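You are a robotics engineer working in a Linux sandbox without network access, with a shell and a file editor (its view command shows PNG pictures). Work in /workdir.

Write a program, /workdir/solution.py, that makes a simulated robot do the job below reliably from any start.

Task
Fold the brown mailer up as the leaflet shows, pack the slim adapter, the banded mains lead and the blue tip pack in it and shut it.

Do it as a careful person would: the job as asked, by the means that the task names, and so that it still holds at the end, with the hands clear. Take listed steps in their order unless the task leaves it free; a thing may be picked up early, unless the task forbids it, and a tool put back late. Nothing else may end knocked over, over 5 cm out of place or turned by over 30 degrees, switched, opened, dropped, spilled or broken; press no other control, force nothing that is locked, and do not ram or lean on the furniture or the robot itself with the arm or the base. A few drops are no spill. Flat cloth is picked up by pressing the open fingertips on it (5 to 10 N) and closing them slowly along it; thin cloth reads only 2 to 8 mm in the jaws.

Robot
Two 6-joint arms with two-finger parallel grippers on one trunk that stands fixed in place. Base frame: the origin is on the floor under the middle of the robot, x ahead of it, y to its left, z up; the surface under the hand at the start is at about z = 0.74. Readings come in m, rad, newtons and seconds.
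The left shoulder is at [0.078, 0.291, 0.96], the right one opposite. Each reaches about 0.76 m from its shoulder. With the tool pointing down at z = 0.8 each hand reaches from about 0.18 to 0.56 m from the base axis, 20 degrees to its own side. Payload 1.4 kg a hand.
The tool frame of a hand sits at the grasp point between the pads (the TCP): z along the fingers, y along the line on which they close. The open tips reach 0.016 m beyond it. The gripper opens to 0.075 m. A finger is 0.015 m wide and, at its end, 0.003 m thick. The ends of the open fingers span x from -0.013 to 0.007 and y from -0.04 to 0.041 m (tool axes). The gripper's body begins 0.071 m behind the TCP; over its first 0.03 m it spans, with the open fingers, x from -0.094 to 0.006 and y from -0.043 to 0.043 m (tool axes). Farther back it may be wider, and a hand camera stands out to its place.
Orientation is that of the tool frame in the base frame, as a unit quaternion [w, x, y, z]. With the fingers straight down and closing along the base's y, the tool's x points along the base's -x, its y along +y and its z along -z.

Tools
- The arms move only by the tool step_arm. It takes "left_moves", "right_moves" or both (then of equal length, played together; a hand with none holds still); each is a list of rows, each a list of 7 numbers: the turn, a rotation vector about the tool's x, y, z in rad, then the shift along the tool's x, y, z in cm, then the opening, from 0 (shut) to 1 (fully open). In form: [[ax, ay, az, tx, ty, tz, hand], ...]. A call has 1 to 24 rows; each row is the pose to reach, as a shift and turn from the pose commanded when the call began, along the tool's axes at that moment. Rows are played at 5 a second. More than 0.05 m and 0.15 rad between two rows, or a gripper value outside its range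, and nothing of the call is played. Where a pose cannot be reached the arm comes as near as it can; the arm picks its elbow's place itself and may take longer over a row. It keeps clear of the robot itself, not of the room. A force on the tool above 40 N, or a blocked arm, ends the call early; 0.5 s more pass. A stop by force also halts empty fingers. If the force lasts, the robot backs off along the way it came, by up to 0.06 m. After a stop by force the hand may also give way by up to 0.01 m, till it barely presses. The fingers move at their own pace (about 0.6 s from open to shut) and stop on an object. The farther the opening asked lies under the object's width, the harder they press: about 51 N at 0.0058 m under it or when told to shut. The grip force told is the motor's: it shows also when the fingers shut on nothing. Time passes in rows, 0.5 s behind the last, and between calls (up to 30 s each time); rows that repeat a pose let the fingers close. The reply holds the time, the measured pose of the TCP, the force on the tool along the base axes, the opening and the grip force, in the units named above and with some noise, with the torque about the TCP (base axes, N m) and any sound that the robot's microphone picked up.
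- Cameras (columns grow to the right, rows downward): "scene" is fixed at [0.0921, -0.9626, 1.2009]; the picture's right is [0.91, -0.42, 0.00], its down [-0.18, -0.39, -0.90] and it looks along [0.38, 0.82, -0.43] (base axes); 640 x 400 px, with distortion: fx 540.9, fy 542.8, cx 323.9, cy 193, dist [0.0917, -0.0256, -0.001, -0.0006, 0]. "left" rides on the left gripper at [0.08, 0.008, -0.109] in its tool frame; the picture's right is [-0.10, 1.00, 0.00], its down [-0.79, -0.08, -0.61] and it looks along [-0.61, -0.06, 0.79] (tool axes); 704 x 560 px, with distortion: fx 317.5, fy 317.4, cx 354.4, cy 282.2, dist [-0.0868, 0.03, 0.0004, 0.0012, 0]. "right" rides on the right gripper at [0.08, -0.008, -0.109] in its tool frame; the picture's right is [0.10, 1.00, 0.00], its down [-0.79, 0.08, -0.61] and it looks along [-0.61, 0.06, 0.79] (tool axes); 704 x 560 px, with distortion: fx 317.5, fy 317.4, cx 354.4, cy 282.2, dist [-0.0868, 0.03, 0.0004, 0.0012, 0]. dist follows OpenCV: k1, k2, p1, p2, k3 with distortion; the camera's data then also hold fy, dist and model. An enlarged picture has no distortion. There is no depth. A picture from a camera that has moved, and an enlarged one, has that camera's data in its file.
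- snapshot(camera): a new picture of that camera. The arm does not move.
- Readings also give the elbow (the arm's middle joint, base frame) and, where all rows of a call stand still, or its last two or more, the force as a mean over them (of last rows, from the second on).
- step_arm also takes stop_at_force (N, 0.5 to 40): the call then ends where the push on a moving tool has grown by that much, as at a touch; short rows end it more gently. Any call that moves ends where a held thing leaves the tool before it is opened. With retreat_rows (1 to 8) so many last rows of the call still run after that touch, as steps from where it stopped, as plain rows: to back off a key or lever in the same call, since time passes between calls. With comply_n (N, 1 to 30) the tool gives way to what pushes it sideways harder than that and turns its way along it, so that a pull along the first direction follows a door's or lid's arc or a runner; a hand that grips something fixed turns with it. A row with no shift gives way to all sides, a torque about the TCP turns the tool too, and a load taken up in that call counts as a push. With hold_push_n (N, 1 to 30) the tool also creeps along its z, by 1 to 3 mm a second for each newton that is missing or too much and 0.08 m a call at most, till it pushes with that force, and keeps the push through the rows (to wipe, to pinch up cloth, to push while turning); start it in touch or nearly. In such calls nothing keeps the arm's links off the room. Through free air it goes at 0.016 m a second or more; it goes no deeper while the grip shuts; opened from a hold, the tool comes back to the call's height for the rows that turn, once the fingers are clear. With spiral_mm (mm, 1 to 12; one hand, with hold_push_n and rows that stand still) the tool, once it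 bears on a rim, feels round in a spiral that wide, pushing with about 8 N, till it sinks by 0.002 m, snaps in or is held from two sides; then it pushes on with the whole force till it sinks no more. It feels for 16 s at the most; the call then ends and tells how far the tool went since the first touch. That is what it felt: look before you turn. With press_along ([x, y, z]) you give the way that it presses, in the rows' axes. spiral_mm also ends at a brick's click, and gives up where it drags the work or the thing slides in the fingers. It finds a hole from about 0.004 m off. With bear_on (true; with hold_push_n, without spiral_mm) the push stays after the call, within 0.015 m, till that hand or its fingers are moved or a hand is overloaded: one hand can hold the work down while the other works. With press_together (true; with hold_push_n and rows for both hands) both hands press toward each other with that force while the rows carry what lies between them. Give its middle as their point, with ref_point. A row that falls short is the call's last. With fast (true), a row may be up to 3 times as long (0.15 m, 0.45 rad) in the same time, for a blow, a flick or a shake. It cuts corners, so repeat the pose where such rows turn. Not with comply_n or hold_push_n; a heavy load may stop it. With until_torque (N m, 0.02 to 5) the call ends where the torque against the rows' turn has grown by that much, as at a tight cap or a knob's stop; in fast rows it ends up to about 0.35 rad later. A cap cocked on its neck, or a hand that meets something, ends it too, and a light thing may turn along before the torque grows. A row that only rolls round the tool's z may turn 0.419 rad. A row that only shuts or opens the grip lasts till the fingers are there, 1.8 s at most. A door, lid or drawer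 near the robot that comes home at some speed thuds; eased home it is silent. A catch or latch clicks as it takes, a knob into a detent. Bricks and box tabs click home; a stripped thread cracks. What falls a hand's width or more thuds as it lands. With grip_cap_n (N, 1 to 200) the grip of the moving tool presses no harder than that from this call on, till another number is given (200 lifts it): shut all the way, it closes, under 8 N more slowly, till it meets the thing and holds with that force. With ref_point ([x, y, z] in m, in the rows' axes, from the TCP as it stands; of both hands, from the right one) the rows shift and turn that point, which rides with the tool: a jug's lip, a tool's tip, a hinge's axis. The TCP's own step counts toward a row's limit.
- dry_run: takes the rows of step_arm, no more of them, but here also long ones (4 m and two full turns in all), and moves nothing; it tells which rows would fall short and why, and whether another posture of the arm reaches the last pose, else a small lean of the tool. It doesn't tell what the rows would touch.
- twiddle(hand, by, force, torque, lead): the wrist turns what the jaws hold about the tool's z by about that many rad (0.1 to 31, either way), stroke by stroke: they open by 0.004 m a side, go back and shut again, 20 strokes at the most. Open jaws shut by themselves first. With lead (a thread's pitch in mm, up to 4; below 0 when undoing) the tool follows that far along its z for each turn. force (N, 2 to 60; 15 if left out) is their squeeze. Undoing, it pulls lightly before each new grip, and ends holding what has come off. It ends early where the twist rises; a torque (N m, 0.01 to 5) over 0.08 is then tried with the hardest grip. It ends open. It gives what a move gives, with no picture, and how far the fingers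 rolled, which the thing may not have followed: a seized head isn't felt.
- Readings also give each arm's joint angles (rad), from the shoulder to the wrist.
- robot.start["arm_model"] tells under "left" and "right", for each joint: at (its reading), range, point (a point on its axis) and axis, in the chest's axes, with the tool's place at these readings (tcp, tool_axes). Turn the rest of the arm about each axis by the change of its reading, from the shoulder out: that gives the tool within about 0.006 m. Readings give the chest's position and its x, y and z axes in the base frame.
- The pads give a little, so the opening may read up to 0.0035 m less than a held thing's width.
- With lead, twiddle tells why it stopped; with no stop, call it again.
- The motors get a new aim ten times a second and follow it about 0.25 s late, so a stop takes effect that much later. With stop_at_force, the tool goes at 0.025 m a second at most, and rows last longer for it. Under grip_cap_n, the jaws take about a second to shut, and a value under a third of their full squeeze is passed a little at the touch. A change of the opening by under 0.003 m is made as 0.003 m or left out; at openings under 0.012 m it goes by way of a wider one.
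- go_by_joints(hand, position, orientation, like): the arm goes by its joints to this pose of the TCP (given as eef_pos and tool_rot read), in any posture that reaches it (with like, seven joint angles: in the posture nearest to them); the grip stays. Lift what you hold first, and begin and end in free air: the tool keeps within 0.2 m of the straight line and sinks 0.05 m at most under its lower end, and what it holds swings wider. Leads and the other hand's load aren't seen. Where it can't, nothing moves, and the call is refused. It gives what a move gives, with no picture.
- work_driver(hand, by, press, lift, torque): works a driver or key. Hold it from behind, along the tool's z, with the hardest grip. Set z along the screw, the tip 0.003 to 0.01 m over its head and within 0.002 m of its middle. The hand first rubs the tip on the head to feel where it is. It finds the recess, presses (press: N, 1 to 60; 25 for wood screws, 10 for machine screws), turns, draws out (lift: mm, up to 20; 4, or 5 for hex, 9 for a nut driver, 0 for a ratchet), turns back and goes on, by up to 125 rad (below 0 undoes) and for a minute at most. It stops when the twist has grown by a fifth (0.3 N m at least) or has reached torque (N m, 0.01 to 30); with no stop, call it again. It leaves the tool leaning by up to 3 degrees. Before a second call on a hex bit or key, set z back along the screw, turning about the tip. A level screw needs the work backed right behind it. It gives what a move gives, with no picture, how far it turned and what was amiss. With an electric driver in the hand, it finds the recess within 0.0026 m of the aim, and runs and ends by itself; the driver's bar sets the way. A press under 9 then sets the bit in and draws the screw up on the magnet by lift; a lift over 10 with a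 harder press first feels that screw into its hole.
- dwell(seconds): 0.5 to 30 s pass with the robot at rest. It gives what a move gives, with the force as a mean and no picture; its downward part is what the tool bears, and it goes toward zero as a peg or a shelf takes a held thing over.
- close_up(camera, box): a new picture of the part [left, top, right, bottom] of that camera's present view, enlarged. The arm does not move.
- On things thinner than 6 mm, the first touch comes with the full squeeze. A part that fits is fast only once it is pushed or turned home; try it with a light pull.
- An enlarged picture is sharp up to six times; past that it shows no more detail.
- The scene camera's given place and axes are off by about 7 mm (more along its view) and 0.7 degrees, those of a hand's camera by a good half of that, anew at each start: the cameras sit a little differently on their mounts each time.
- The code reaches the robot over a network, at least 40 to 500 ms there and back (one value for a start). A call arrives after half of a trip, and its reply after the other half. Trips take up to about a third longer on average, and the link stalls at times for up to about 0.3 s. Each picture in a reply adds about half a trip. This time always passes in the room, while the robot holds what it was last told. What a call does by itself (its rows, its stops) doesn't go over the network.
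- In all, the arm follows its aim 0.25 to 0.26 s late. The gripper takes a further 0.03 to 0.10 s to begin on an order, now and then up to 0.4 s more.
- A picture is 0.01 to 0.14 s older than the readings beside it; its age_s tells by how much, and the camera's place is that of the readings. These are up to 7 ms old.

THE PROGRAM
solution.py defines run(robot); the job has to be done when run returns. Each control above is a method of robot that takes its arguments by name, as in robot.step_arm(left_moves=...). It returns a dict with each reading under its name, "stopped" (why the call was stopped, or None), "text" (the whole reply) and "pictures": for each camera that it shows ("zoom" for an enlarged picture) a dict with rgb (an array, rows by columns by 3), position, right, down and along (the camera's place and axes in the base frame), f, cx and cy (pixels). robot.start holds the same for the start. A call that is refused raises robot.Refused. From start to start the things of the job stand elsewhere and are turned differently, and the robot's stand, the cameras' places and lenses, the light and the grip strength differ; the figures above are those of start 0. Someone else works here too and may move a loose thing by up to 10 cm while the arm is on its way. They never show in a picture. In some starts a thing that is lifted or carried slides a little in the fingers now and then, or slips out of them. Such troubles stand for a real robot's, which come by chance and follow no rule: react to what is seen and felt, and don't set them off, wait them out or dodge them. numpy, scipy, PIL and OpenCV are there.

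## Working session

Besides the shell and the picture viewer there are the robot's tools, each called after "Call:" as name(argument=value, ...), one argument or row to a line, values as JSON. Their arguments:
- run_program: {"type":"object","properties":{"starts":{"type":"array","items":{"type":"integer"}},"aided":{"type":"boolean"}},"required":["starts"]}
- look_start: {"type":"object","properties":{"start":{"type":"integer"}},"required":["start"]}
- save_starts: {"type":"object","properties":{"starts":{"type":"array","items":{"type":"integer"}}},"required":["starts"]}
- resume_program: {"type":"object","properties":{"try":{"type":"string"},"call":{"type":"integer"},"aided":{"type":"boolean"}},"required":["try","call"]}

Start 0 reads:
t: 0.0
left_eef_pos: [0.2895, 0.1672, 1.02]
left_tool_rot: [0.004, 0.003, 1.0, -0.01]
left_contact_force: [-1.0, 0.0, -0.7]
left_ft_torque: [-0.02, -0.01, -0.01]
left_gripper_width: 0.075
left_gripper_force: 0.0
left_joint angles: [0.445, 0.119, 0.0, 1.541, 1.468, 1.557, 0.438]
left_elbow: [0.106, 0.278, 1.2218]
right_eef_pos: [0.3082, -0.1242, 1.0036]
right_tool_rot: [0.004, -0.008, 1.0, 0.009]
right_contact_force: [0.3, -0.5, -0.2]
right_ft_torque: [0.02, 0.01, 0.0]
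right_gripper_width: 0.075
right_gripper_force: 0.1
right_joint angles: [0.538, 0.257, 0.0, 1.44, 1.431, 1.559, 0.522]
right_elbow: [0.1352, -0.255, 1.215]
chest position: [-0.0, 0.0001, 0.9601]
chest axes: [[1.0, 0.0, 0.0], [0.0, 1.0, 0.0], [0.0, 0.0, 1.0]]
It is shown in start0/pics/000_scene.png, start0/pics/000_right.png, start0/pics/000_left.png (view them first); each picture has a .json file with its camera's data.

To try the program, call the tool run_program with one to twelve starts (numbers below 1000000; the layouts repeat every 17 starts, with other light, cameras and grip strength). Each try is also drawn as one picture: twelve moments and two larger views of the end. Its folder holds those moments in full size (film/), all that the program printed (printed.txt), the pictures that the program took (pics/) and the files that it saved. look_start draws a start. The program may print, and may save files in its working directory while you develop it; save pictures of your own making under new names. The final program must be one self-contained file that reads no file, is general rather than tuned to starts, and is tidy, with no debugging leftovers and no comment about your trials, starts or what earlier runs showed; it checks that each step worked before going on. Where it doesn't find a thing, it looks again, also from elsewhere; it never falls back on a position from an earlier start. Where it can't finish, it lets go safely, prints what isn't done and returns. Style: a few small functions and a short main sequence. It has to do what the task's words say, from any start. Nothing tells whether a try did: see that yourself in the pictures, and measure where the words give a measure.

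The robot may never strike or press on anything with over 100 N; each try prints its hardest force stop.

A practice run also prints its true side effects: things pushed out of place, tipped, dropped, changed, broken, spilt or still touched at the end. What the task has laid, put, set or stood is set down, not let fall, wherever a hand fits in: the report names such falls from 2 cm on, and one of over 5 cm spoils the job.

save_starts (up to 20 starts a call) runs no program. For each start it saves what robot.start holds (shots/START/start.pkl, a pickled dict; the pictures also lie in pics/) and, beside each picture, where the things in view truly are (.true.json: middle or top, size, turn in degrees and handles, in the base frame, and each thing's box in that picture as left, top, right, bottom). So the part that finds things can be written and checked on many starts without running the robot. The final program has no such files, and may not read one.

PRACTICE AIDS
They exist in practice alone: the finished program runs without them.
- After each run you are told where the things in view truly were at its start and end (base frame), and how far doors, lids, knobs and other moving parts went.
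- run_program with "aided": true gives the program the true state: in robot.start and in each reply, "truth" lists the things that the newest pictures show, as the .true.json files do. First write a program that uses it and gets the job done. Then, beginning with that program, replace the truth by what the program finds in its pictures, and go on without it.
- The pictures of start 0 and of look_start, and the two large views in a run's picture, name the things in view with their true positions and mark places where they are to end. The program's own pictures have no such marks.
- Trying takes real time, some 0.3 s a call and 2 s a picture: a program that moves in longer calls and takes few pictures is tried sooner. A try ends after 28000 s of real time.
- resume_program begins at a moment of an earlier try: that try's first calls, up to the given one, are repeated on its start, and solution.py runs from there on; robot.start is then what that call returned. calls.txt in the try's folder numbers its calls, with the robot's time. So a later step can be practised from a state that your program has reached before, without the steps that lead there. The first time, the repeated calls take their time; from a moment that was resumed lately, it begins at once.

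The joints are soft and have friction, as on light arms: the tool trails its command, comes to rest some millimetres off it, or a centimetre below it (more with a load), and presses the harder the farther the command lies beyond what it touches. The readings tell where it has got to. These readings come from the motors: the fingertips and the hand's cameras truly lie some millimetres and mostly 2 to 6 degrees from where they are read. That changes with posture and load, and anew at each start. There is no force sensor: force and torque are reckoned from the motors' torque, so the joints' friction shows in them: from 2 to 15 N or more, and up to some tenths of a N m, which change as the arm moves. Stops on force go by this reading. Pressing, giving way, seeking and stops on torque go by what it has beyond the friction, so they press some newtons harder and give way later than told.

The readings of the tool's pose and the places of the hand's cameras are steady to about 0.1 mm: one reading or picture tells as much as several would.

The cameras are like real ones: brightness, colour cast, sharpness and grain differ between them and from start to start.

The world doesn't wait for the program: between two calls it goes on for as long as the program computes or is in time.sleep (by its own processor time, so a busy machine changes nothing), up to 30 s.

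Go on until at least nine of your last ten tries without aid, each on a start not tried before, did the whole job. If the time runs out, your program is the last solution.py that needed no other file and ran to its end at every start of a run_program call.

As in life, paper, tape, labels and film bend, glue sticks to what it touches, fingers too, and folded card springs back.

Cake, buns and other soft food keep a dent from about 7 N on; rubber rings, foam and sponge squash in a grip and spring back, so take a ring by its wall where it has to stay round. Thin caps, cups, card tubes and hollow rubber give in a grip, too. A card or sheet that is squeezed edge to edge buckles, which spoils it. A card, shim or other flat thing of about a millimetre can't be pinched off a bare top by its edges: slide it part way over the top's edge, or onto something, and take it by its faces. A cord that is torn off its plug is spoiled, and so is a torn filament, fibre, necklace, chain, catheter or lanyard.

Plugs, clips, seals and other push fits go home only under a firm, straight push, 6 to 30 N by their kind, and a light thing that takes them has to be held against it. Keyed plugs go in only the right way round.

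```bash
cd /workdir; ls -laR . | head -50; cat start0/pics/*.json; nproc; free -g; python3 -c "import cv2, numpy, scipy; print(cv2.__version__, numpy.__version__, scipy.__version__)"
```

```text
.:
total 16
drwxr-xr-x  4 agent agent 4096 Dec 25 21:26 .
drwxr-xr-x 22 root  root  4096 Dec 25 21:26 ..
drwxr-xr-x  2 agent agent 4096 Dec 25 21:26 pics
drwxr-xr-x  3 agent agent 4096 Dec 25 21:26 start0

./pics:
total 8
drwxr-xr-x 2 agent agent 4096 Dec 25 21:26 .
drwxr-xr-x 4 agent agent 4096 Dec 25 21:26 ..

./start0:
total 12
drwxr-xr-x 3 agent agent 4096 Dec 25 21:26 .
drwxr-xr-x 4 agent agent 4096 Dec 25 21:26 ..
drwxr-xr-x 2 agent agent 4096 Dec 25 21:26 pics

./start0/pics:
total 1388
drwxr-xr-x 2 agent agent   4096 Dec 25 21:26 .
drwxr-xr-x 3 agent agent   4096 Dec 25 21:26 ..
-rw-r--r-- 1 agent agent    276 Jan  1  1970 000_left.json
-rw-r--r-- 1 agent agent 557300 Jan  1  1970 000_left.png
-rw-r--r-- 1 agent agent    271 Jan  1  1970 000_right.json
-rw-r--r-- 1 agent agent 482373 Jan  1  1970 000_right.png
-rw-r--r-- 1 agent agent    278 Jan  1  1970 000_scene.json
-rw-r--r-- 1 agent agent 355395 Jan  1  1970 000_scene.png
{"position": [0.2086, 0.1774, 1.1274], "right": [0.1049, 0.9944, -0.0175], "down": [0.7816, -0.0715, 0.6196], "along": [0.6149, -0.0786, -0.7848], "f": 317.5, "cx": 354.4, "cy": 282.2, "fy": 317.4, "dist": [-0.0868, 0.03, 0.0004, 0.0012, 0], "model": "radial", "age_s": 0.025}{"position": [0.2274, -0.1347, 1.1124], "right": [-0.1121, 0.9935, 0.0175], "down": [0.782, 0.0774, 0.6183], "along": [0.613, 0.083, -0.7857], "f": 317.5, "cx": 354.4, "cy": 282.2, "fy": 317.4, "dist": [-0.0868, 0.03, 0.0004, 0.0012, 0], "model": "radial", "age_s": 0.03}{"position": [0.0921, -0.9626, 1.2009], "right": [0.9055, -0.4243, 0.0], "down": [-0.1833, -0.3911, -0.9019],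 "along": [0.3827, 0.8167, -0.4319], "f": 540.9, "cx": 323.9, "cy": 193.0, "fy": 542.8, "dist": [0.0917, -0.0256, -0.001, -0.0006, 0], "model": "radial", "age_s": 0.099}2
               total        used        free      shared  buff/cache   available
Mem:               3           0           3           0           0           3
Swap:              0           0           0
4.12.0 2.3.5 1.16.1
```

View /workdir/start0/pics/000_scene.png

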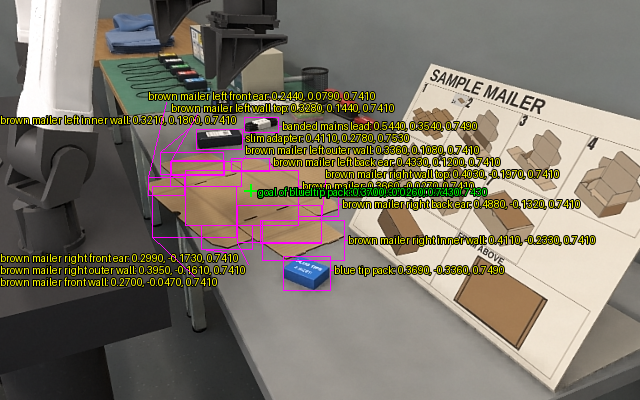

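View /workdir/start0/pics/000_right.png

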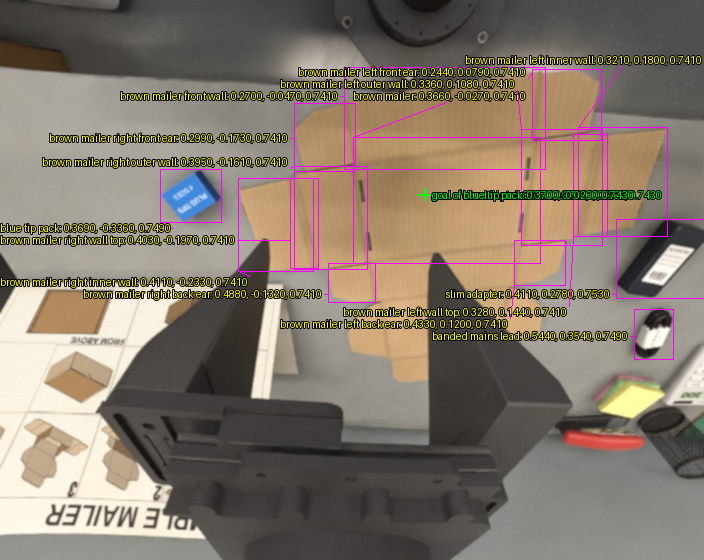

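View /workdir/start0/pics/000_left.png

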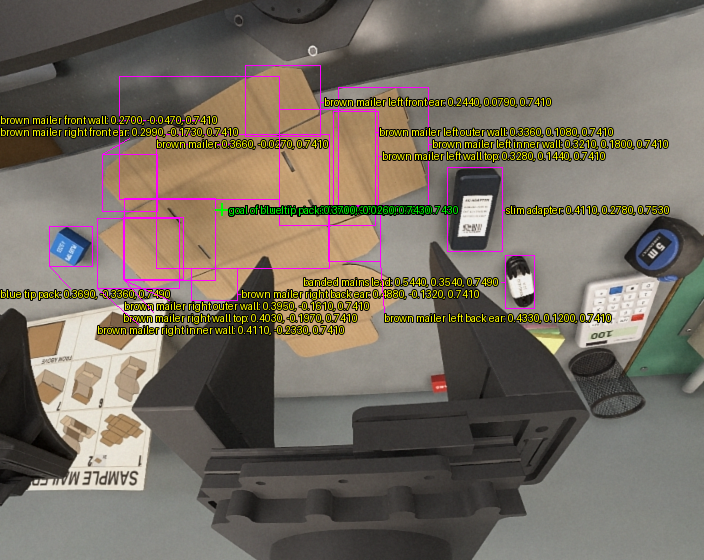

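Call:
save_starts(
  starts=[0,1,2,3,4,5,6,7,8,9,10,11,12,13,14,15,16],
)

```text
shots/0: start.pkl, pics/000_scene.true.json, pics/000_right.true.json, pics/000_left.true.json
shots/1: start.pkl, pics/000_scene.true.json, pics/000_right.true.json, pics/000_left.true.json
shots/2: start.pkl, pics/000_scene.true.json, pics/000_right.true.json, pics/000_left.true.json
shots/3: start.pkl, pics/000_scene.true.json, pics/000_right.true.json, pics/000_left.true.json
shots/4: start.pkl, pics/000_scene.true.json, pics/000_right.true.json, pics/000_left.true.json
shots/5: start.pkl, pics/000_scene.true.json, pics/000_right.true.json, pics/000_left.true.json
shots/6: start.pkl, pics/000_scene.true.json, pics/000_right.true.json, pics/000_left.true.json
shots/7: start.pkl, pics/000_scene.true.json, pics/000_right.true.json, pics/000_left.true.json
shots/8: start.pkl, pics/000_scene.true.json, pics/000_right.true.json, pics/000_left.true.json
shots/9: start.pkl, pics/000_scene.true.json, pics/000_right.true.json, pics/000_left.true.json
shots/10: start.pkl, pics/000_scene.true.json, pics/000_right.true.json, pics/000_left.true.json
shots/11: start.pkl, pics/000_scene.true.json, pics/000_right.true.json, pics/000_left.true.json
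shots/12: start.pkl, pics/000_scene.true.json, pics/000_right.true.json, pics/000_left.true.json
shots/13: start.pkl, pics/000_scene.true.json, pics/000_right.true.json, pics/000_left.true.json
shots/14: start.pkl, pics/000_scene.true.json, pics/000_right.true.json, pics/000_left.true.json
shots/15: start.pkl, pics/000_scene.true.json, pics/000_right.true.json, pics/000_left.true.json
shots/16: start.pkl, pics/000_scene.true.json, pics/000_right.true.json, pics/000_left.true.json
```

```bash
cd /workdir; ls -la shots/0 shots/0/pics; cat shots/0/pics/000_scene.true.json; echo; python3 -c "
import pickle
d=pickle.load(open('shots/0/start.pkl','rb'))
for k,v in d.items():
    if k=='pictures':
        for c,p in v.items(): print(c,{a:(b if a!='rgb' else b.shape) for a,b in p.items()})
    else: print(k,':',v)
"
```

```text
shots/0:
total 3080
drwxr-xr-x  3 agent agent    4096 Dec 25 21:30 .
drwxr-xr-x 19 agent agent    4096 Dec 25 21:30 ..
drwxr-xr-x  2 agent agent    4096 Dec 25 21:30 pics
-rw-r--r--  1 agent agent 3138475 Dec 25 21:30 start.pkl

shots/0/pics:
total 1360
drwxr-xr-x 2 agent agent   4096 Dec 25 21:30 .
drwxr-xr-x 3 agent agent   4096 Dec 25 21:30 ..
-rw-r--r-- 1 agent agent    276 Jan  1  1970 000_left.json
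-rw-r--r-- 1 agent agent 552768 Jan  1  1970 000_left.png
-rw-r--r-- 1 agent agent   3457 Jan  1  1970 000_left.true.json
-rw-r--r-- 1 agent agent    271 Jan  1  1970 000_right.json
-rw-r--r-- 1 agent agent 461937 Jan  1  1970 000_right.png
-rw-r--r-- 1 agent agent   3461 Jan  1  1970 000_right.true.json
-rw-r--r-- 1 agent agent    278 Jan  1  1970 000_scene.json
-rw-r--r-- 1 agent agent 340444 Jan  1  1970 000_scene.png
-rw-r--r-- 1 agent agent   3463 Jan  1  1970 000_scene.true.json
{"time_s": 0.0, "things": [{"name": "brown mailer", "centre": [0.366, -0.027, 0.741], "size": [0.206, 0.128, 0.003], "yaw": -78.0, "tilt": 0, "foot_top_z": [0.74, 0.743], "box": [185, 170, 298, 225]}, {"name": "slim adapter", "centre": [0.411, 0.278, 0.753], "size": [0.104, 0.048, 0.026], "yaw": -7.0, "tilt": 0, "foot_top_z": [0.74, 0.766], "box": [196, 129, 242, 149]}, {"name": "brown mailer inside", "top": [0.37, -0.026, 0.743], "size": [0.162, 0.101], "yaw": -78.0}, {"name": "banded mains lead", "centre": [0.544, 0.354, 0.749], "size": [0.1, 0.032, 0.018], "yaw": -165.0, "tilt": 0, "foot_top_z": [0.74, 0.758], "box": [244, 117, 278, 132]}, {"name": "blue tip pack", "centre": [0.369, -0.336, 0.749], "size": [0.055, 0.04, 0.018], "yaw": -59.0, "tilt": 0, "foot_top_z": [0.74, 0.758], "box": [283, 256, 330, 290]}, {"name": "brown mailer right front ear", "centre": [0.299, -0.173, 0.741], "handles": [[0.308, -0.195, 0.741]], "moves": "turns", "axis": [-0.98, -0.21, 0.0], "pivot": [0.291, -0.145, 0.741], "now": -0.0, "shut_open": [90.0, 0.0], "box": [201, 225, 252, 249]}, {"name": "brown mailer right outer wall", "centre": [0.395, -0.161, 0.741], "moves": "turns", "axis": [-0.98, -0.21, 0.0], "pivot": [0.388, -0.127, 0.741], "now": 0.0, "shut_open": [90.0, 0.0], "box": [237, 205, 321, 242]}, {"name":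 "brown mailer front wall", "centre": [0.27, -0.047, 0.741], "moves": "turns", "axis": [-0.21, 0.98, 0.0], "pivot": [0.303, -0.04, 0.741], "now": 0.0, "shut_open": [90.0, 0.0], "box": [152, 186, 236, 237]}, {"name": "brown mailer left inner wall", "centre": [0.321, 0.18, 0.741], "handles": [[0.315, 0.205, 0.741]], "moves": "turns", "axis": [0.98, 0.21, 0.0], "pivot": [0.328, 0.147, 0.741], "now": 0.0, "shut_open": [90.0, 0.0], "box": [160, 152, 223, 174]}, {"name": "brown mailer left wall top", "centre": [0.328, 0.144, 0.741], "moves": "turns", "axis": [0.98, 0.21, 0.0], "pivot": [0.329, 0.141, 0.741], "now": 0.0, "shut_open": [90.0, 0.0], "box": [171, 160, 224, 175]}, {"name": "brown mailer right wall top", "centre": [0.403, -0.197, 0.741], "moves": "turns", "axis": [-0.98, -0.21, 0.0], "pivot": [0.402, -0.194, 0.741], "now": 0.0, "shut_open": [90.0, 0.0], "box": [260, 220, 321, 243]}, {"name": "brown mailer left outer wall", "centre": [0.336, 0.108, 0.741], "moves": "turns", "axis": [0.98, 0.21, 0.0], "pivot": [0.344, 0.074, 0.741], "now": 0.0, "shut_open": [90.0, 0.0], "box": [170, 161, 241, 186]}, {"name": "brown mailer left front ear", "centre": [0.244, 0.079, 0.741], "handles": [[0.243, 0.102, 0.741]], "moves": "turns", "axis": [0.98, 0.21, 0.0], "pivot": [0.248, 0.05, 0.741], "now": -0.0, "shut_open": [90.0, 0.0], "box": [148, 177, 184, 195]}, {"name": "brown mailer right inner wall", "centre": [0.411, -0.233, 0.741], "handles": [[0.417, -0.258, 0.741]], "moves": "turns", "axis": [-0.98, -0.21, 0.0], "pivot": [0.404, -0.201, 0.741], "now": 0.0, "shut_open": [90.0, 0.0], "box": [262, 220, 344, 260]}, {"name": "brown mailer right back ear", "centre": [0.488, -0.132, 0.741], "handles": [[0.489, -0.155, 0.741]], "moves": "turns", "axis": [-0.98, -0.21, 0.0], "pivot":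 [0.484, -0.103, 0.741], "now": 0.0, "shut_open": [90.0, 0.0], "box": [298, 195, 338, 216]}, {"name": "brown mailer left back ear", "centre": [0.433, 0.12, 0.741], "handles": [[0.424, 0.142, 0.741]], "moves": "turns", "axis": [0.98, 0.21, 0.0], "pivot": [0.441, 0.092, 0.741], "now": 0.0, "shut_open": [90.0, 0.0], "box": [231, 158, 269, 171]}]}
stopped : None
text : t: 0.0
left_eef_pos: [0.2895, 0.1672, 1.02]
left_tool_rot: [0.004, 0.003, 1.0, -0.01]
left_contact_force: [-1.0, 0.0, -0.7]
left_ft_torque: [-0.02, -0.01, -0.01]
left_gripper_width: 0.075
left_gripper_force: 0.0
left_joint angles: [0.445, 0.119, 0.0, 1.541, 1.468, 1.557, 0.438]
left_elbow: [0.106, 0.278, 1.2218]
right_eef_pos: [0.3082, -0.1242, 1.0036]
right_tool_rot: [0.004, -0.008, 1.0, 0.009]
right_contact_force: [0.3, -0.5, -0.2]
right_ft_torque: [0.02, 0.01, 0.0]
right_gripper_width: 0.075
right_gripper_force: 0.1
right_joint angles: [0.538, 0.257, 0.0, 1.44, 1.431, 1.559, 0.522]
right_elbow: [0.1352, -0.255, 1.215]
chest position: [-0.0, 0.0001, 0.9601]
chest axes: [[1.0, 0.0, 0.0], [0.0, 1.0, 0.0], [0.0, 0.0, 1.0]]
t : 0.0
left_eef_pos : [0.2895, 0.1672, 1.02]
left_tool_rot : [0.004, 0.003, 1.0, -0.01]
left_contact_force : [-1.0, 0.0, -0.7]
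left_ft_torque : [-0.02, -0.01, -0.01]
left_gripper_width : 0.075
left_gripper_force : 0.0
left_joint angles : [0.445, 0.119, 0.0, 1.541, 1.468, 1.557, 0.438]
left_elbow : [0.106, 0.278, 1.2218]
right_eef_pos : [0.3082, -0.1242, 1.0036]
right_tool_rot : [0.004, -0.008, 1.0, 0.009]
right_contact_force : [0.3, -0.5, -0.2]
right_ft_torque : [0.02, 0.01, 0.0]
right_gripper_width : 0.075
right_gripper_force : 0.1
right_joint angles : [0.538, 0.257, 0.0, 1.44, 1.431, 1.559, 0.522]
right_elbow : [0.1352, -0.255, 1.215]
chest position : [-0.0, 0.0001, 0.9601]
chest axes : [[1.0, 0.0, 0.0], [0.0, 1.0, 0.0], [0.0, 0.0, 1.0]]
scene {'position': array([ 0.0921, -0.9626,  1.2009]), 'right': array([ 0.9055, -0.4243,  0.    ]), 'down': array([-0.1833, -0.3911, -0.9019]), 'along': array([ 0.3827,  0.8167, -0.4319]), 'f': 540.9, 'cx': 323.9, 'cy': 193.0, 'fy': 542.8, 'dist': array([ 0.0917, -0.0256, -0.001 , -0.0006,  0.    ]), 'model': 'radial', 'age_s': 0.099, 'rgb': (400, 640, 3)}
right {'position': array([ 0.2274, -0.1347,  1.1124]), 'right': array([-0.1121,  0.9935,  0.0175]), 'down': array([0.782 , 0.0774, 0.6183]), 'along': array([ 0.613 ,  0.083 , -0.7857]), 'f': 317.5, 'cx': 354.4, 'cy': 282.2, 'fy': 317.4, 'dist': array([-0.0868,  0.03  ,  0.0004,  0.0012,  0.    ]), 'model': 'radial', 'age_s': 0.03, 'rgb': (560, 704, 3)}
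left {'position': array([0.2086, 0.1774, 1.1274]), 'right': array([ 0.1049,  0.9944, -0.0175]), 'down': array([ 0.7816, -0.0715,  0.6196]), 'along': array([ 0.6149, -0.0786, -0.7848]), 'f': 317.5, 'cx': 354.4, 'cy': 282.2, 'fy': 317.4, 'dist': array([-0.0868,  0.03  ,  0.0004,  0.0012,  0.    ]), 'model': 'radial', 'age_s': 0.025, 'rgb': (560, 704, 3)}
arm_model : {'left': {'at': [0.44471, 0.11781, 0.0, 1.54113, 1.46747, 1.55701, 0.43878], 'range': [[-2.58309, 3.01942], [-1.53589, 2.05949], [0.0, 0.0], [0.03491, 3.05433], [-1.53589, 1.53589], [0.03491, 3.10669], [-2.05949, 2.05949]], 'point': [[0.06, 0.3, -0.0409], [0.078, 0.2914, 0.0], [0.078, 0.2914, 0.0], [0.1061, 0.278, 0.2622], [0.3311, 0.1708, 0.3004], [0.3678, 0.1533, 0.227], [0.3324, 0.1696, 0.1911]], 'axis': [[0.0, 0.0, -1.0], [0.4302, 0.9027, 0.0], [0.0, 0.0, 0.0], [0.4302, 0.9027, 0.0], [0.4302, 0.9027, 0.0], [0.9026, -0.4302, 0.0152], [-0.0078, 0.0189, 0.9998]], 'slides': [False, False, False, False, False, False, False], 'tcp': [0.2895, 0.1674, 0.0598], 'tool_axes': [[-1.0, 0.0061, -0.0079], [0.0062, 0.9998, -0.0189], [0.0078, -0.0189, -0.9998]]}, 'right': {'at': [0.53791, 0.25726, 0.0, 1.43955, 1.43065, 1.55858, 0.52203], 'range': [[-2.58309, 3.01942], [-1.53589, 2.05949], [0.0, 0.0], [0.03491, 3.05433], [-1.53589, 1.53589], [0.03491, 3.10669], [-2.05949, 2.05949]], 'point': [[0.06, -0.3, -0.0409], [0.0772, -0.2897, 0.0], [0.0772, -0.2897, 0.0], [0.1348, -0.2553, 0.2553], [0.3501, -0.127, 0.2841], [0.3849, -0.1062, 0.2106], [0.3512, -0.1258, 0.1748]], 'axis': [[0.0, 0.0, 1.0], [-0.5123, 0.8588, 0.0], [0.0, 0.0, 0.0], [-0.5123, 0.8588, 0.0], [-0.5123, 0.8588, 0.0], [-0.8587, -0.5122, -0.0142], [0.0059, 0.0178, -0.9998]], 'slides': [False, False, False, False, False, False, False], 'tcp': [0.308, -0.1242, 0.0435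], 'tool_axes': [[-0.9999, -0.0158, -0.0062], [-0.0159, 0.9997, 0.0177], [0.0059, 0.0178, -0.9998]]}}
```

View /workdir/shots/0/pics/000_scene.png

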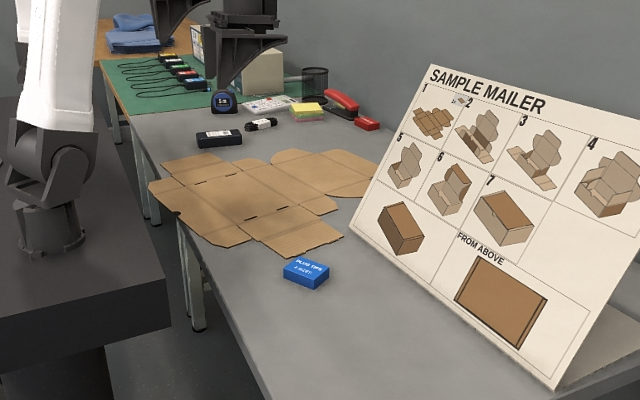

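```bash
cd /workdir; cat > solution.py <<'EOF'
from PIL import Image
import numpy as np
def run(robot):
    print(dir(robot))
    for k,v in robot.start.items():
        if k=='truth':
            for t in v: print(t)
    boxes=[[340,50,640,400],[400,85,510,175],[480,100,640,230],[375,130,485,225],[440,160,560,260],[360,190,450,270],[440,225,570,360],[140,130,400,300],[445,90,510,170]]
    for i,b in enumerate(boxes):
        r=robot.close_up(camera='scene',box=b)
        p=r['pictures']['zoom']
        print(r['text'], {a:(b if a!='rgb' else b.shape) for a,b in p.items()})
        Image.fromarray(p['rgb']).save(f'leaf{i}.png')
EOF
python3 - <<'EOF'
from PIL import Image
import numpy as np
ims=[Image.open(f'shots/{i}/pics/000_scene.png').convert('RGB').resize((480,300)) for i in range(17)]
W=Image.new('RGB',(480*4,300*5))
for i,m in enumerate(ims): W.paste(m,((i%4)*480,(i//4)*300))
W.save('pics/m_scene.png')
import json
for i in range(17):
    th={}
    for c in ['scene','left','right']:
        for t in json.load(open(f'shots/{i}/pics/000_{c}.true.json'))['things']: th[t['name']]=t
    print(i,[(n,t['centre'],t['size'],t['yaw']) for n,t in th.items() if n in('brown mailer','slim adapter','banded mains lead','blue tip pack')])
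    print('   ',[n for n in th if not n.startswith('brown mailer')], len(th))
EOF
```

```text
0 [('brown mailer', [0.366, -0.027, 0.741], [0.206, 0.128, 0.003], -78.0), ('slim adapter', [0.411, 0.278, 0.753], [0.104, 0.048, 0.026], -7.0), ('banded mains lead', [0.544, 0.354, 0.749], [0.1, 0.032, 0.018], -165.0), ('blue tip pack', [0.369, -0.336, 0.749], [0.055, 0.04, 0.018], -59.0)]
    ['slim adapter', 'banded mains lead', 'blue tip pack'] 16
1 [('brown mailer', [0.286, -0.053, 0.741], [0.206, 0.128, 0.003], -58.0), ('slim adapter', [0.378, 0.418, 0.753], [0.104, 0.048, 0.026], -177.0), ('banded mains lead', [0.322, 0.277, 0.749], [0.1, 0.032, 0.018], -10.0), ('blue tip pack', [0.323, -0.346, 0.749], [0.055, 0.04, 0.018], -148.0)]
    ['slim adapter', 'banded mains lead', 'blue tip pack'] 16
2 [('brown mailer', [0.336, -0.009, 0.741], [0.206, 0.128, 0.003], -95.0), ('slim adapter', [0.247, 0.276, 0.753], [0.104, 0.048, 0.026], 60.0), ('banded mains lead', [0.398, 0.32, 0.749], [0.1, 0.032, 0.018], 82.0), ('blue tip pack', [0.345, -0.441, 0.749], [0.055, 0.04, 0.018], 60.0)]
    ['slim adapter', 'banded mains lead', 'blue tip pack'] 16
3 [('brown mailer', [0.364, 0.133, 0.741], [0.206, 0.128, 0.003], -55.0), ('slim adapter', [0.296, 0.535, 0.753], [0.104, 0.048, 0.026], -3.0), ('banded mains lead', [0.319, 0.426, 0.749], [0.1, 0.032, 0.018], 30.0), ('blue tip pack', [0.304, -0.165, 0.749], [0.055, 0.04, 0.018], 117.0)]
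    ['slim adapter', 'banded mains lead', 'blue tip pack', 'tape measure'] 16
4 [('brown mailer', [0.407, -0.023, 0.741], [0.206, 0.128, 0.003], -67.0), ('slim adapter', [0.328, 0.297, 0.753], [0.104, 0.048, 0.026], 65.0), ('banded mains lead', [0.544, 0.308, 0.749], [0.1, 0.032, 0.018], -49.0), ('blue tip pack', [0.474, -0.341, 0.749], [0.055, 0.04, 0.018], -38.0)]
    ['slim adapter', 'banded mains lead', 'blue tip pack'] 16
5 [('brown mailer', [0.426, -0.01, 0.741], [0.206, 0.128, 0.003], -45.0), ('slim adapter', [0.343, 0.263, 0.753], [0.104, 0.048, 0.026], -17.0), ('banded mains lead', [0.522, 0.371, 0.749], [0.1, 0.032, 0.018], 173.0), ('blue tip pack', [0.39, -0.286, 0.749], [0.055, 0.04, 0.018], 1.0)]
    ['slim adapter', 'banded mains lead', 'blue tip pack'] 16
6 [('brown mailer', [0.293, 0.021, 0.741], [0.206, 0.128, 0.003], -98.0), ('slim adapter', [0.328, 0.338, 0.753], [0.104, 0.048, 0.026], -179.0), ('banded mains lead', [0.469, 0.285, 0.749], [0.1, 0.032, 0.018], -68.0), ('blue tip pack', [0.294, -0.35, 0.749], [0.055, 0.04, 0.018], -120.0)]
    ['slim adapter', 'banded mains lead', 'blue tip pack'] 16
7 [('brown mailer', [0.348, -0.08, 0.741], [0.206, 0.128, 0.003], -88.0), ('slim adapter', [0.368, 0.275, 0.753], [0.104, 0.048, 0.026], -109.0), ('banded mains lead', [0.486, 0.251, 0.749], [0.1, 0.032, 0.018], 69.0), ('blue tip pack', [0.344, -0.424, 0.749], [0.055, 0.04, 0.018], -116.0)]
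    ['slim adapter', 'banded mains lead', 'blue tip pack'] 16
8 [('brown mailer', [0.428, 0.16, 0.741], [0.206, 0.128, 0.003], -78.0), ('slim adapter', [0.454, 0.442, 0.753], [0.104, 0.048, 0.026], -30.0), ('banded mains lead', [0.571, 0.463, 0.749], [0.1, 0.032, 0.018], 120.0), ('blue tip pack', [0.37, -0.227, 0.749], [0.055, 0.04, 0.018], 23.0)]
    ['slim adapter', 'banded mains lead', 'blue tip pack'] 16
9 [('brown mailer', [0.352, -0.076, 0.741], [0.206, 0.128, 0.003], -104.0), ('slim adapter', [0.37, 0.348, 0.753], [0.104, 0.048, 0.026], -65.0), ('banded mains lead', [0.645, 0.092, 0.749], [0.1, 0.032, 0.018], 14.0), ('blue tip pack', [0.432, -0.449, 0.749], [0.055, 0.04, 0.018], -12.0)]
    ['slim adapter', 'banded mains lead', 'blue tip pack'] 16
10 [('brown mailer', [0.269, 0.052, 0.741], [0.206, 0.128, 0.003], -103.0), ('slim adapter', [0.318, 0.469, 0.753], [0.104, 0.048, 0.026], 101.0), ('banded mains lead', [0.508, 0.243, 0.749], [0.1, 0.032, 0.018], 123.0), ('blue tip pack', [0.32, -0.291, 0.749], [0.055, 0.04, 0.018], 89.0)]
    ['slim adapter', 'banded mains lead', 'blue tip pack'] 16
11 [('brown mailer', [0.439, -0.039, 0.741], [0.206, 0.128, 0.003], -54.0), ('slim adapter', [0.465, 0.253, 0.753], [0.104, 0.048, 0.026], -102.0), ('banded mains lead', [0.601, 0.313, 0.749], [0.1, 0.032, 0.018], -100.0), ('blue tip pack', [0.418, -0.324, 0.749], [0.055, 0.04, 0.018], -166.0)]
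    ['slim adapter', 'banded mains lead', 'blue tip pack'] 16
12 [('brown mailer', [0.41, -0.018, 0.741], [0.206, 0.128, 0.003], -91.0), ('slim adapter', [0.405, 0.388, 0.753], [0.104, 0.048, 0.026], -8.0), ('banded mains lead', [0.444, 0.283, 0.749], [0.1, 0.032, 0.018], -155.0), ('blue tip pack', [0.465, -0.458, 0.749], [0.055, 0.04, 0.018], 119.0)]
    ['slim adapter', 'banded mains lead', 'blue tip pack'] 16
13 [('brown mailer', [0.297, -0.024, 0.741], [0.206, 0.128, 0.003], -91.0), ('slim adapter', [0.301, 0.319, 0.753], [0.104, 0.048, 0.026], 126.0), ('banded mains lead', [0.508, 0.231, 0.749], [0.1, 0.032, 0.018], 143.0), ('blue tip pack', [0.233, -0.379, 0.749], [0.055, 0.04, 0.018], -117.0)]
    ['slim adapter', 'banded mains lead', 'blue tip pack'] 16
14 [('brown mailer', [0.412, 0.002, 0.741], [0.206, 0.128, 0.003], -98.0), ('slim adapter', [0.333, 0.317, 0.753], [0.104, 0.048, 0.026], -158.0), ('banded mains lead', [0.585, 0.225, 0.749], [0.1, 0.032, 0.018], 165.0), ('blue tip pack', [0.345, -0.379, 0.749], [0.055, 0.04, 0.018], 79.0)]
    ['slim adapter', 'banded mains lead', 'blue tip pack'] 16
15 [('brown mailer', [0.364, 0.13, 0.741], [0.206, 0.128, 0.003], -119.0), ('slim adapter', [0.307, 0.48, 0.753], [0.104, 0.048, 0.026], -176.0), ('banded mains lead', [0.466, 0.464, 0.749], [0.1, 0.032, 0.018], 108.0), ('blue tip pack', [0.368, -0.137, 0.749], [0.055, 0.04, 0.018], 19.0)]
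    ['slim adapter', 'banded mains lead', 'blue tip pack'] 16
16 [('brown mailer', [0.239, 0.024, 0.741], [0.206, 0.128, 0.003], -89.0), ('slim adapter', [0.406, 0.391, 0.753], [0.104, 0.048, 0.026], 133.0), ('banded mains lead', [0.566, 0.18, 0.749], [0.1, 0.032, 0.018], -178.0), ('blue tip pack', [0.362, -0.246, 0.749], [0.055, 0.04, 0.018], 77.0)]
    ['slim adapter', 'banded mains lead', 'blue tip pack'] 16
```

Call:
run_program(
  starts=[0],
  aided=true,
)

```text
start 0: the program ran to its end; ended at 7 s after 9 calls; force stops 0; side effects: none; picture: runs/002_start0/film.png
truly, at the start (base frame, m): brown mailer middle [0.366, -0.027, 0.741], turned -78.0 degrees; slim adapter middle [0.411, 0.278, 0.753], turned -7.0 degrees; brown mailer inside top [0.37, -0.026, 0.743], turned -78.0 degrees; banded mains lead middle [0.544, 0.354, 0.749], turned -165.0 degrees; blue tip pack middle [0.369, -0.336, 0.749], turned -59.0 degrees; brown mailer right front ear middle [0.299, -0.173, 0.741], turned to -0.0 degrees (shut 90.0, open 0.0); brown mailer right outer wall middle [0.395, -0.161, 0.741], turned to 0.0 degrees (shut 90.0, open 0.0); brown mailer front wall middle [0.27, -0.047, 0.741], turned to 0.0 degrees (shut 90.0, open 0.0); brown mailer left inner wall middle [0.321, 0.18, 0.741], turned to 0.0 degrees (shut 90.0, open 0.0); brown mailer left wall top middle [0.328, 0.144, 0.741], turned to 0.0 degrees (shut 90.0, open 0.0); brown mailer right wall top middle [0.403, -0.197, 0.741], turned to 0.0 degrees (shut 90.0, open 0.0); brown mailer left outer wall middle [0.336, 0.108, 0.741], turned to 0.0 degrees (shut 90.0, open 0.0); brown mailer left front ear middle [0.244, 0.079, 0.741], turned to -0.0 degrees (shut 90.0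, open 0.0); brown mailer right inner wall middle [0.411, -0.233, 0.741], turned to 0.0 degrees (shut 90.0, open 0.0); brown mailer right back ear middle [0.488, -0.132, 0.741], turned to 0.0 degrees (shut 90.0, open 0.0); brown mailer left back ear middle [0.433, 0.12, 0.741], turned to 0.0 degrees (shut 90.0, open 0.0)
truly, at the end (base frame, m): brown mailer middle [0.366, -0.027, 0.741], turned -78.0 degrees; slim adapter middle [0.411, 0.278, 0.753], turned -7.0 degrees; brown mailer inside top [0.37, -0.026, 0.743], turned -78.0 degrees; banded mains lead middle [0.544, 0.354, 0.749], turned -165.0 degrees; blue tip pack middle [0.369, -0.336, 0.749], turned -59.0 degrees; brown mailer right front ear middle [0.299, -0.173, 0.741], turned to -0.0 degrees (shut 90.0, open 0.0); brown mailer right outer wall middle [0.395, -0.161, 0.741], turned to 0.0 degrees (shut 90.0, open 0.0); brown mailer front wall middle [0.27, -0.047, 0.741], turned to 0.0 degrees (shut 90.0, open 0.0); brown mailer left inner wall middle [0.321, 0.18, 0.741], turned to 0.0 degrees (shut 90.0, open 0.0); brown mailer left wall top middle [0.328, 0.144, 0.741], turned to 0.0 degrees (shut 90.0, open 0.0); brown mailer right wall top middle [0.403, -0.197, 0.741], turned to 0.0 degrees (shut 90.0, open 0.0); brown mailer left outer wall middle [0.336, 0.108, 0.741], turned to 0.0 degrees (shut 90.0, open 0.0); brown mailer left front ear middle [0.244, 0.079, 0.741], turned to -0.0 degrees (shut 90.0, open 0.0); brown mailer right inner wall middle [0.411, -0.233, 0.741], turned to 0.0 degrees (shut 90.0, open 0.0); brown mailer right back ear middle [0.488, -0.132, 0.741], turned to 0.0 degrees (shut 90.0, open 0.0); brown mailer left back ear middle [0.433, 0.12, 0.741], turned to 0.0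 degrees (shut 90.0, open 0.0)
truly, parts that move: brown mailer right front ear turns from 90 (shut) to 0 (open) degrees: -0 at the start, -0 to -0 on the way, -0 at the end; brown mailer right outer wall turns from 90 (shut) to 0 (open) degrees: 0 at the start, 0 to 0 on the way, 0 at the end; brown mailer front wall turns from 90 (shut) to 0 (open) degrees: 0 at the start, 0 to 0 on the way, 0 at the end; brown mailer left inner wall turns from 90 (shut) to 0 (open) degrees: 0 at the start, 0 to 0 on the way, 0 at the end; brown mailer left wall top turns from 90 (shut) to 0 (open) degrees: 0 at the start, 0 to 0 on the way, 0 at the end; brown mailer right wall top turns from 90 (shut) to 0 (open) degrees: 0 at the start, 0 to 0 on the way, 0 at the end; brown mailer left outer wall turns from 90 (shut) to 0 (open) degrees: 0 at the start, 0 to 0 on the way, 0 at the end; brown mailer left front ear turns from 90 (shut) to 0 (open) degrees: -0 at the start, -0 to -0 on the way, -0 at the end
: 162.5, 'age_s': 0.081, 'rgb': (397, 640, 3)}
4.44 times; it has an f, cx and cy of its own {'position': array([ 0.0921, -0.9626,  1.2009]), 'right': array([ 0.9055, -0.4243,  0.    ]), 'down': array([-0.1833, -0.3911, -0.9019]), 'along': array([ 0.3827,  0.8167, -0.4319]), 'f': 2402.7, 'cx': -257.5, 'cy': 475.2, 'age_s': 0.078, 'rgb': (397, 640, 3)}
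3.09 times; it has an f, cx and cy of its own {'position': array([ 0.0921, -0.9626,  1.2009]), 'right': array([ 0.9055, -0.4243,  0.    ]), 'down': array([-0.1833, -0.3911, -0.9019]), 'along': array([ 0.3827,  0.8167, -0.4319]), 'f': 1671.8, 'cx': -380.8, 'cy': 283.4, 'age_s': 0.091, 'rgb': (397, 640, 3)}
4.20 times; it has an f, cx and cy of its own {'position': array([ 0.0921, -0.9626,  1.2009]), 'right': array([ 0.9055, -0.4243,  0.    ]), 'down': array([-0.1833, -0.3911, -0.9019]), 'along': array([ 0.3827,  0.8167, -0.4319]), 'f': 2270.5, 'cx': -122.8, 'cy': 262.9, 'age_s': 0.078, 'rgb': (397, 640, 3)}
4.00 times; it has an f, cx and cy of its own {'position': array([ 0.0921, -0.9626,  1.2009]), 'right': array([ 0.9055, -0.4243,  0.    ]), 'down': array([-0.1833, -0.3911, -0.9019]), 'along': array([ 0.3827,  0.8167, -0.4319]), 'f': 2164.6, 'cx': -376.7, 'cy': 130.7, 'age_s': 0.054, 'rgb': (397, 640, 3)}
4.99 times; it has an f, cx and cy of its own {'position': array([ 0.0921, -0.9626,  1.2009]), 'right': array([ 0.9055, -0.4243,  0.    ]), 'down': array([-0.1833, -0.3911, -0.9019]), 'along': array([ 0.3827,  0.8167, -0.4319]), 'f': 2696.8, 'cx': -83.1, 'cy': 14.7, 'age_s': 0.071, 'rgb': (397, 640, 3)}
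2.98 times; it has an f, cx and cy of its own {'position': array([ 0.0921, -0.9626,  1.2009]), 'right': array([ 0.9055, -0.4243,  0.    ]), 'down': array([-0.1833, -0.3911, -0.9019]), 'along': array([ 0.3827,  0.8167, -0.4319]), 'f': 1611.8, 'cx': -211.9, 'cy': -93.9, 'age_s': 0.087, 'rgb': (397, 640, 3)}
2.35 times; it has an f, cx and cy of its own {'position': array([ 0.0921, -0.9626,  1.2009]), 'right': array([ 0.9055, -0.4243,  0.    ]), 'down': array([-0.1833, -0.3911, -0.9019]), 'along': array([ 0.3827,  0.8167, -0.4319]), 'f': 1271.3, 'cx': 444.5, 'cy': 146.9, 'age_s': 0.093, 'rgb': (397, 640, 3)}
5.01 times; it has an f, cx and cy of its own {'position': array([ 0.0921, -0.9626,  1.2009]), 'right': array([ 0.9055, -0.4243,  0.    ]), 'down': array([-0.1833, -0.3911, -0.9019]), 'along': array([ 0.3827,  0.8167, -0.4319]), 'f': 2710.9, 'cx': -443.1, 'cy': 510.1, 'age_s': 0.063, 'rgb': (397, 640, 3)}
```

```bash
cd /workdir; ls -R runs/002_start0 | head -50; head -c 5000 runs/002_start0/printed.txt; cat runs/002_start0/calls.txt; python3 - <<'EOF'
from PIL import Image
import glob
ims=[Image.open(f'runs/002_start0/leaf{i}.png') for i in [1,2,3,4,5,6]]
W=Image.new('RGB',(640*2,400*3))
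for i,m in enumerate(ims): W.paste(m,((i%2)*640,(i//2)*400))
W.save('pics/leaf.png')
EOF
```

```text
runs/002_start0:
calls.txt
film
film.png
leaf0.png
leaf1.png
leaf2.png
leaf3.png
leaf4.png
leaf5.png
leaf6.png
leaf7.png
leaf8.png
pics
printed.txt
solution.py

runs/002_start0/film:
00_0s.png
01_0s.png
02_0s.png
03_5s.png
04_5s.png
05_5s.png
06_5s.png
07_5s.png
08_5s.png
09_7s.png
10_7s.png
11_7s.png

runs/002_start0/pics:
000_left.json
000_left.png
000_right.json
000_right.png
000_scene.json
000_scene.png
001_zoom.json
001_zoom.png
002_zoom.json
002_zoom.png
003_zoom.json
003_zoom.png
004_zoom.json
004_zoom.png
005_zoom.json
005_zoom.png
006_zoom.json
006_zoom.png
['Refused', '__class__', '__delattr__', '__dict__', '__dir__', '__doc__', '__eq__', '__firstlineno__', '__format__', '__ge__', '__getattr__', '__getattribute__', '__getstate__', '__gt__', '__hash__', '__init__', '__init_subclass__', '__le__', '__lt__', '__module__', '__ne__', '__new__', '__reduce__', '__reduce_ex__', '__repr__', '__setattr__', '__sizeof__', '__static_attributes__', '__str__', '__subclasshook__', '__weakref__', '_answer', '_n', 'start']
{'name': 'brown mailer', 'centre': [0.366, -0.027, 0.741], 'size': [0.206, 0.128, 0.003], 'yaw': -78.0, 'tilt': 0, 'foot_top_z': [0.74, 0.743]}
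{'name': 'slim adapter', 'centre': [0.411, 0.278, 0.753], 'size': [0.104, 0.048, 0.026], 'yaw': -7.0, 'tilt': 0, 'foot_top_z': [0.74, 0.766]}
{'name': 'brown mailer inside', 'top': [0.37, -0.026, 0.743], 'size': [0.162, 0.101], 'yaw': -78.0}
{'name': 'banded mains lead', 'centre': [0.544, 0.354, 0.749], 'size': [0.1, 0.032, 0.018], 'yaw': -165.0, 'tilt': 0, 'foot_top_z': [0.74, 0.758]}
{'name': 'blue tip pack', 'centre': [0.369, -0.336, 0.749], 'size': [0.055, 0.04, 0.018], 'yaw': -59.0, 'tilt': 0, 'foot_top_z': [0.74, 0.758]}
{'name': 'brown mailer right front ear', 'centre': [0.299, -0.173, 0.741], 'handles': [[0.308, -0.195, 0.741]], 'moves': 'turns', 'axis': [-0.98, -0.21, 0.0], 'pivot': [0.291, -0.145, 0.741], 'now': -0.0, 'shut_open': [90.0, 0.0]}
{'name': 'brown mailer right outer wall', 'centre': [0.395, -0.161, 0.741], 'moves': 'turns', 'axis': [-0.98, -0.21, 0.0], 'pivot': [0.388, -0.127, 0.741], 'now': 0.0, 'shut_open': [90.0, 0.0]}
{'name': 'brown mailer front wall', 'centre': [0.27, -0.047, 0.741], 'moves': 'turns', 'axis': [-0.21, 0.98, 0.0], 'pivot': [0.303, -0.04, 0.741], 'now': 0.0, 'shut_open': [90.0, 0.0]}
{'name': 'brown mailer left inner wall', 'centre': [0.321, 0.18, 0.741], 'handles': [[0.315, 0.205, 0.741]], 'moves': 'turns', 'axis': [0.98, 0.21, 0.0], 'pivot': [0.328, 0.147, 0.741], 'now': 0.0, 'shut_open': [90.0, 0.0]}
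{'name': 'brown mailer left wall top', 'centre': [0.328, 0.144, 0.741], 'moves': 'turns', 'axis': [0.98, 0.21, 0.0], 'pivot': [0.329, 0.141, 0.741], 'now': 0.0, 'shut_open': [90.0, 0.0]}
{'name': 'brown mailer right wall top', 'centre': [0.403, -0.197, 0.741], 'moves': 'turns', 'axis': [-0.98, -0.21, 0.0], 'pivot': [0.402, -0.194, 0.741], 'now': 0.0, 'shut_open': [90.0, 0.0]}
{'name': 'brown mailer left outer wall', 'centre': [0.336, 0.108, 0.741], 'moves': 'turns', 'axis': [0.98, 0.21, 0.0], 'pivot': [0.344, 0.074, 0.741], 'now': 0.0, 'shut_open': [90.0, 0.0]}
{'name': 'brown mailer left front ear', 'centre': [0.244, 0.079, 0.741], 'handles': [[0.243, 0.102, 0.741]], 'moves': 'turns', 'axis': [0.98, 0.21, 0.0], 'pivot': [0.248, 0.05, 0.741], 'now': -0.0, 'shut_open': [90.0, 0.0]}
{'name': 'brown mailer right inner wall', 'centre': [0.411, -0.233, 0.741], 'handles': [[0.417, -0.258, 0.741]], 'moves': 'turns', 'axis': [-0.98, -0.21, 0.0], 'pivot': [0.404, -0.201, 0.741], 'now': 0.0, 'shut_open': [90.0, 0.0]}
{'name': 'brown mailer right back ear', 'centre': [0.488, -0.132, 0.741], 'handles': [[0.489, -0.155, 0.741]], 'moves': 'turns', 'axis': [-0.98, -0.21, 0.0], 'pivot': [0.484, -0.103, 0.741], 'now': 0.0, 'shut_open': [90.0, 0.0]}
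{'name': 'brown mailer left back ear', 'centre': [0.433, 0.12, 0.741], 'handles': [[0.424, 0.142, 0.741]], 'moves': 'turns', 'axis': [0.98, 0.21, 0.0], 'pivot': [0.441, 0.092, 0.741], 'now': 0.0, 'shut_open': [90.0, 0.0]}
1.15 times; it has an f, cx and cy of its own {'position': array([ 0.0921, -0.9626,  1.2009]), 'right': array([ 0.9055, -0.4243,  0.    ]), 'down': array([-0.1833, -0.3911, -0.9019]), 'along': array([ 0.3827,  0.8167, -0.4319]), 'f': 621.4, 'cx': 260.5, 'cy': 162.5, 'age_s': 0.081, 'rgb': (397, 640, 3)}
4.44 times; it has an f, cx and cy of its own {'position': array([ 0.0921, -0.9626,  1.2009]), 'right': array([ 0.9055, -0.4243,  0.    ]), 'down': array([-0.1833, -0.3911, -0.9019]), 'along': array([ 0.3827,  0.8167, -0.4319]), 'f': 2402.7, 'cx': -257.5, 'cy': 475.2, 'age_s': 0.078, 'rgb': (397, 640, 3)}
3.09 times; it has an f, cx and cy of its own {'position': array([ 0.0921, -0.9626,  1.2009]), 'right': array([ 0.9055, -0.4243,  0.    ]), 'down': array([-0.1833, -0.3911, -0.9019]), 'along': array([ 0.3827,  0.8167, -0.4319]), 'f': 1671.8, 'cx': -380.8, 'cy': 283.4, 'age_s': 0.091, 'rgb': (397, 640, 3)}
4.20 times; it has an f, cx and cy of its own {'position': array([ 0.0921, -0.9626,  1.2009]), 'right': array([ 0.9055, -0.4243,  0.    ]), 'down': array([-0.1833, -0.3911, -0.9019]), 'along': array([ 0.3827,  0.8167, -0.4319]), 'f': 2270.5, 'cx': -122.8, 'cy': 262.9, 'age_s': 0.078, 'rgb': (397, 640, 3)}
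4.00 times; it has an f, cx and cy of its own {'position': array([ 0.0921, -0.9626,  1.2009]), 'right': array([ 0.9055, -0.4243,  0.    ]), 'down': array([-0.1833, -0.3911, -0.9019]), 'along': array([ 0.3827,  0.8167, -0.4319]), 'f': 2164.6, 'cx': -376.7, 'cy': 130.7, 'age_s': 0.054, 'rgb': (397, 640, 3)}
4.99 times; it has an f, 1 0.2 s close_up
2 1.1 s close_up
3 1.8 s close_up
4 2.6 s close_up
5 3.4 s close_up
6 4.2 s close_up
7 5.0 s close_up
8 5.8 s close_up
9 6.7 s close_up
```

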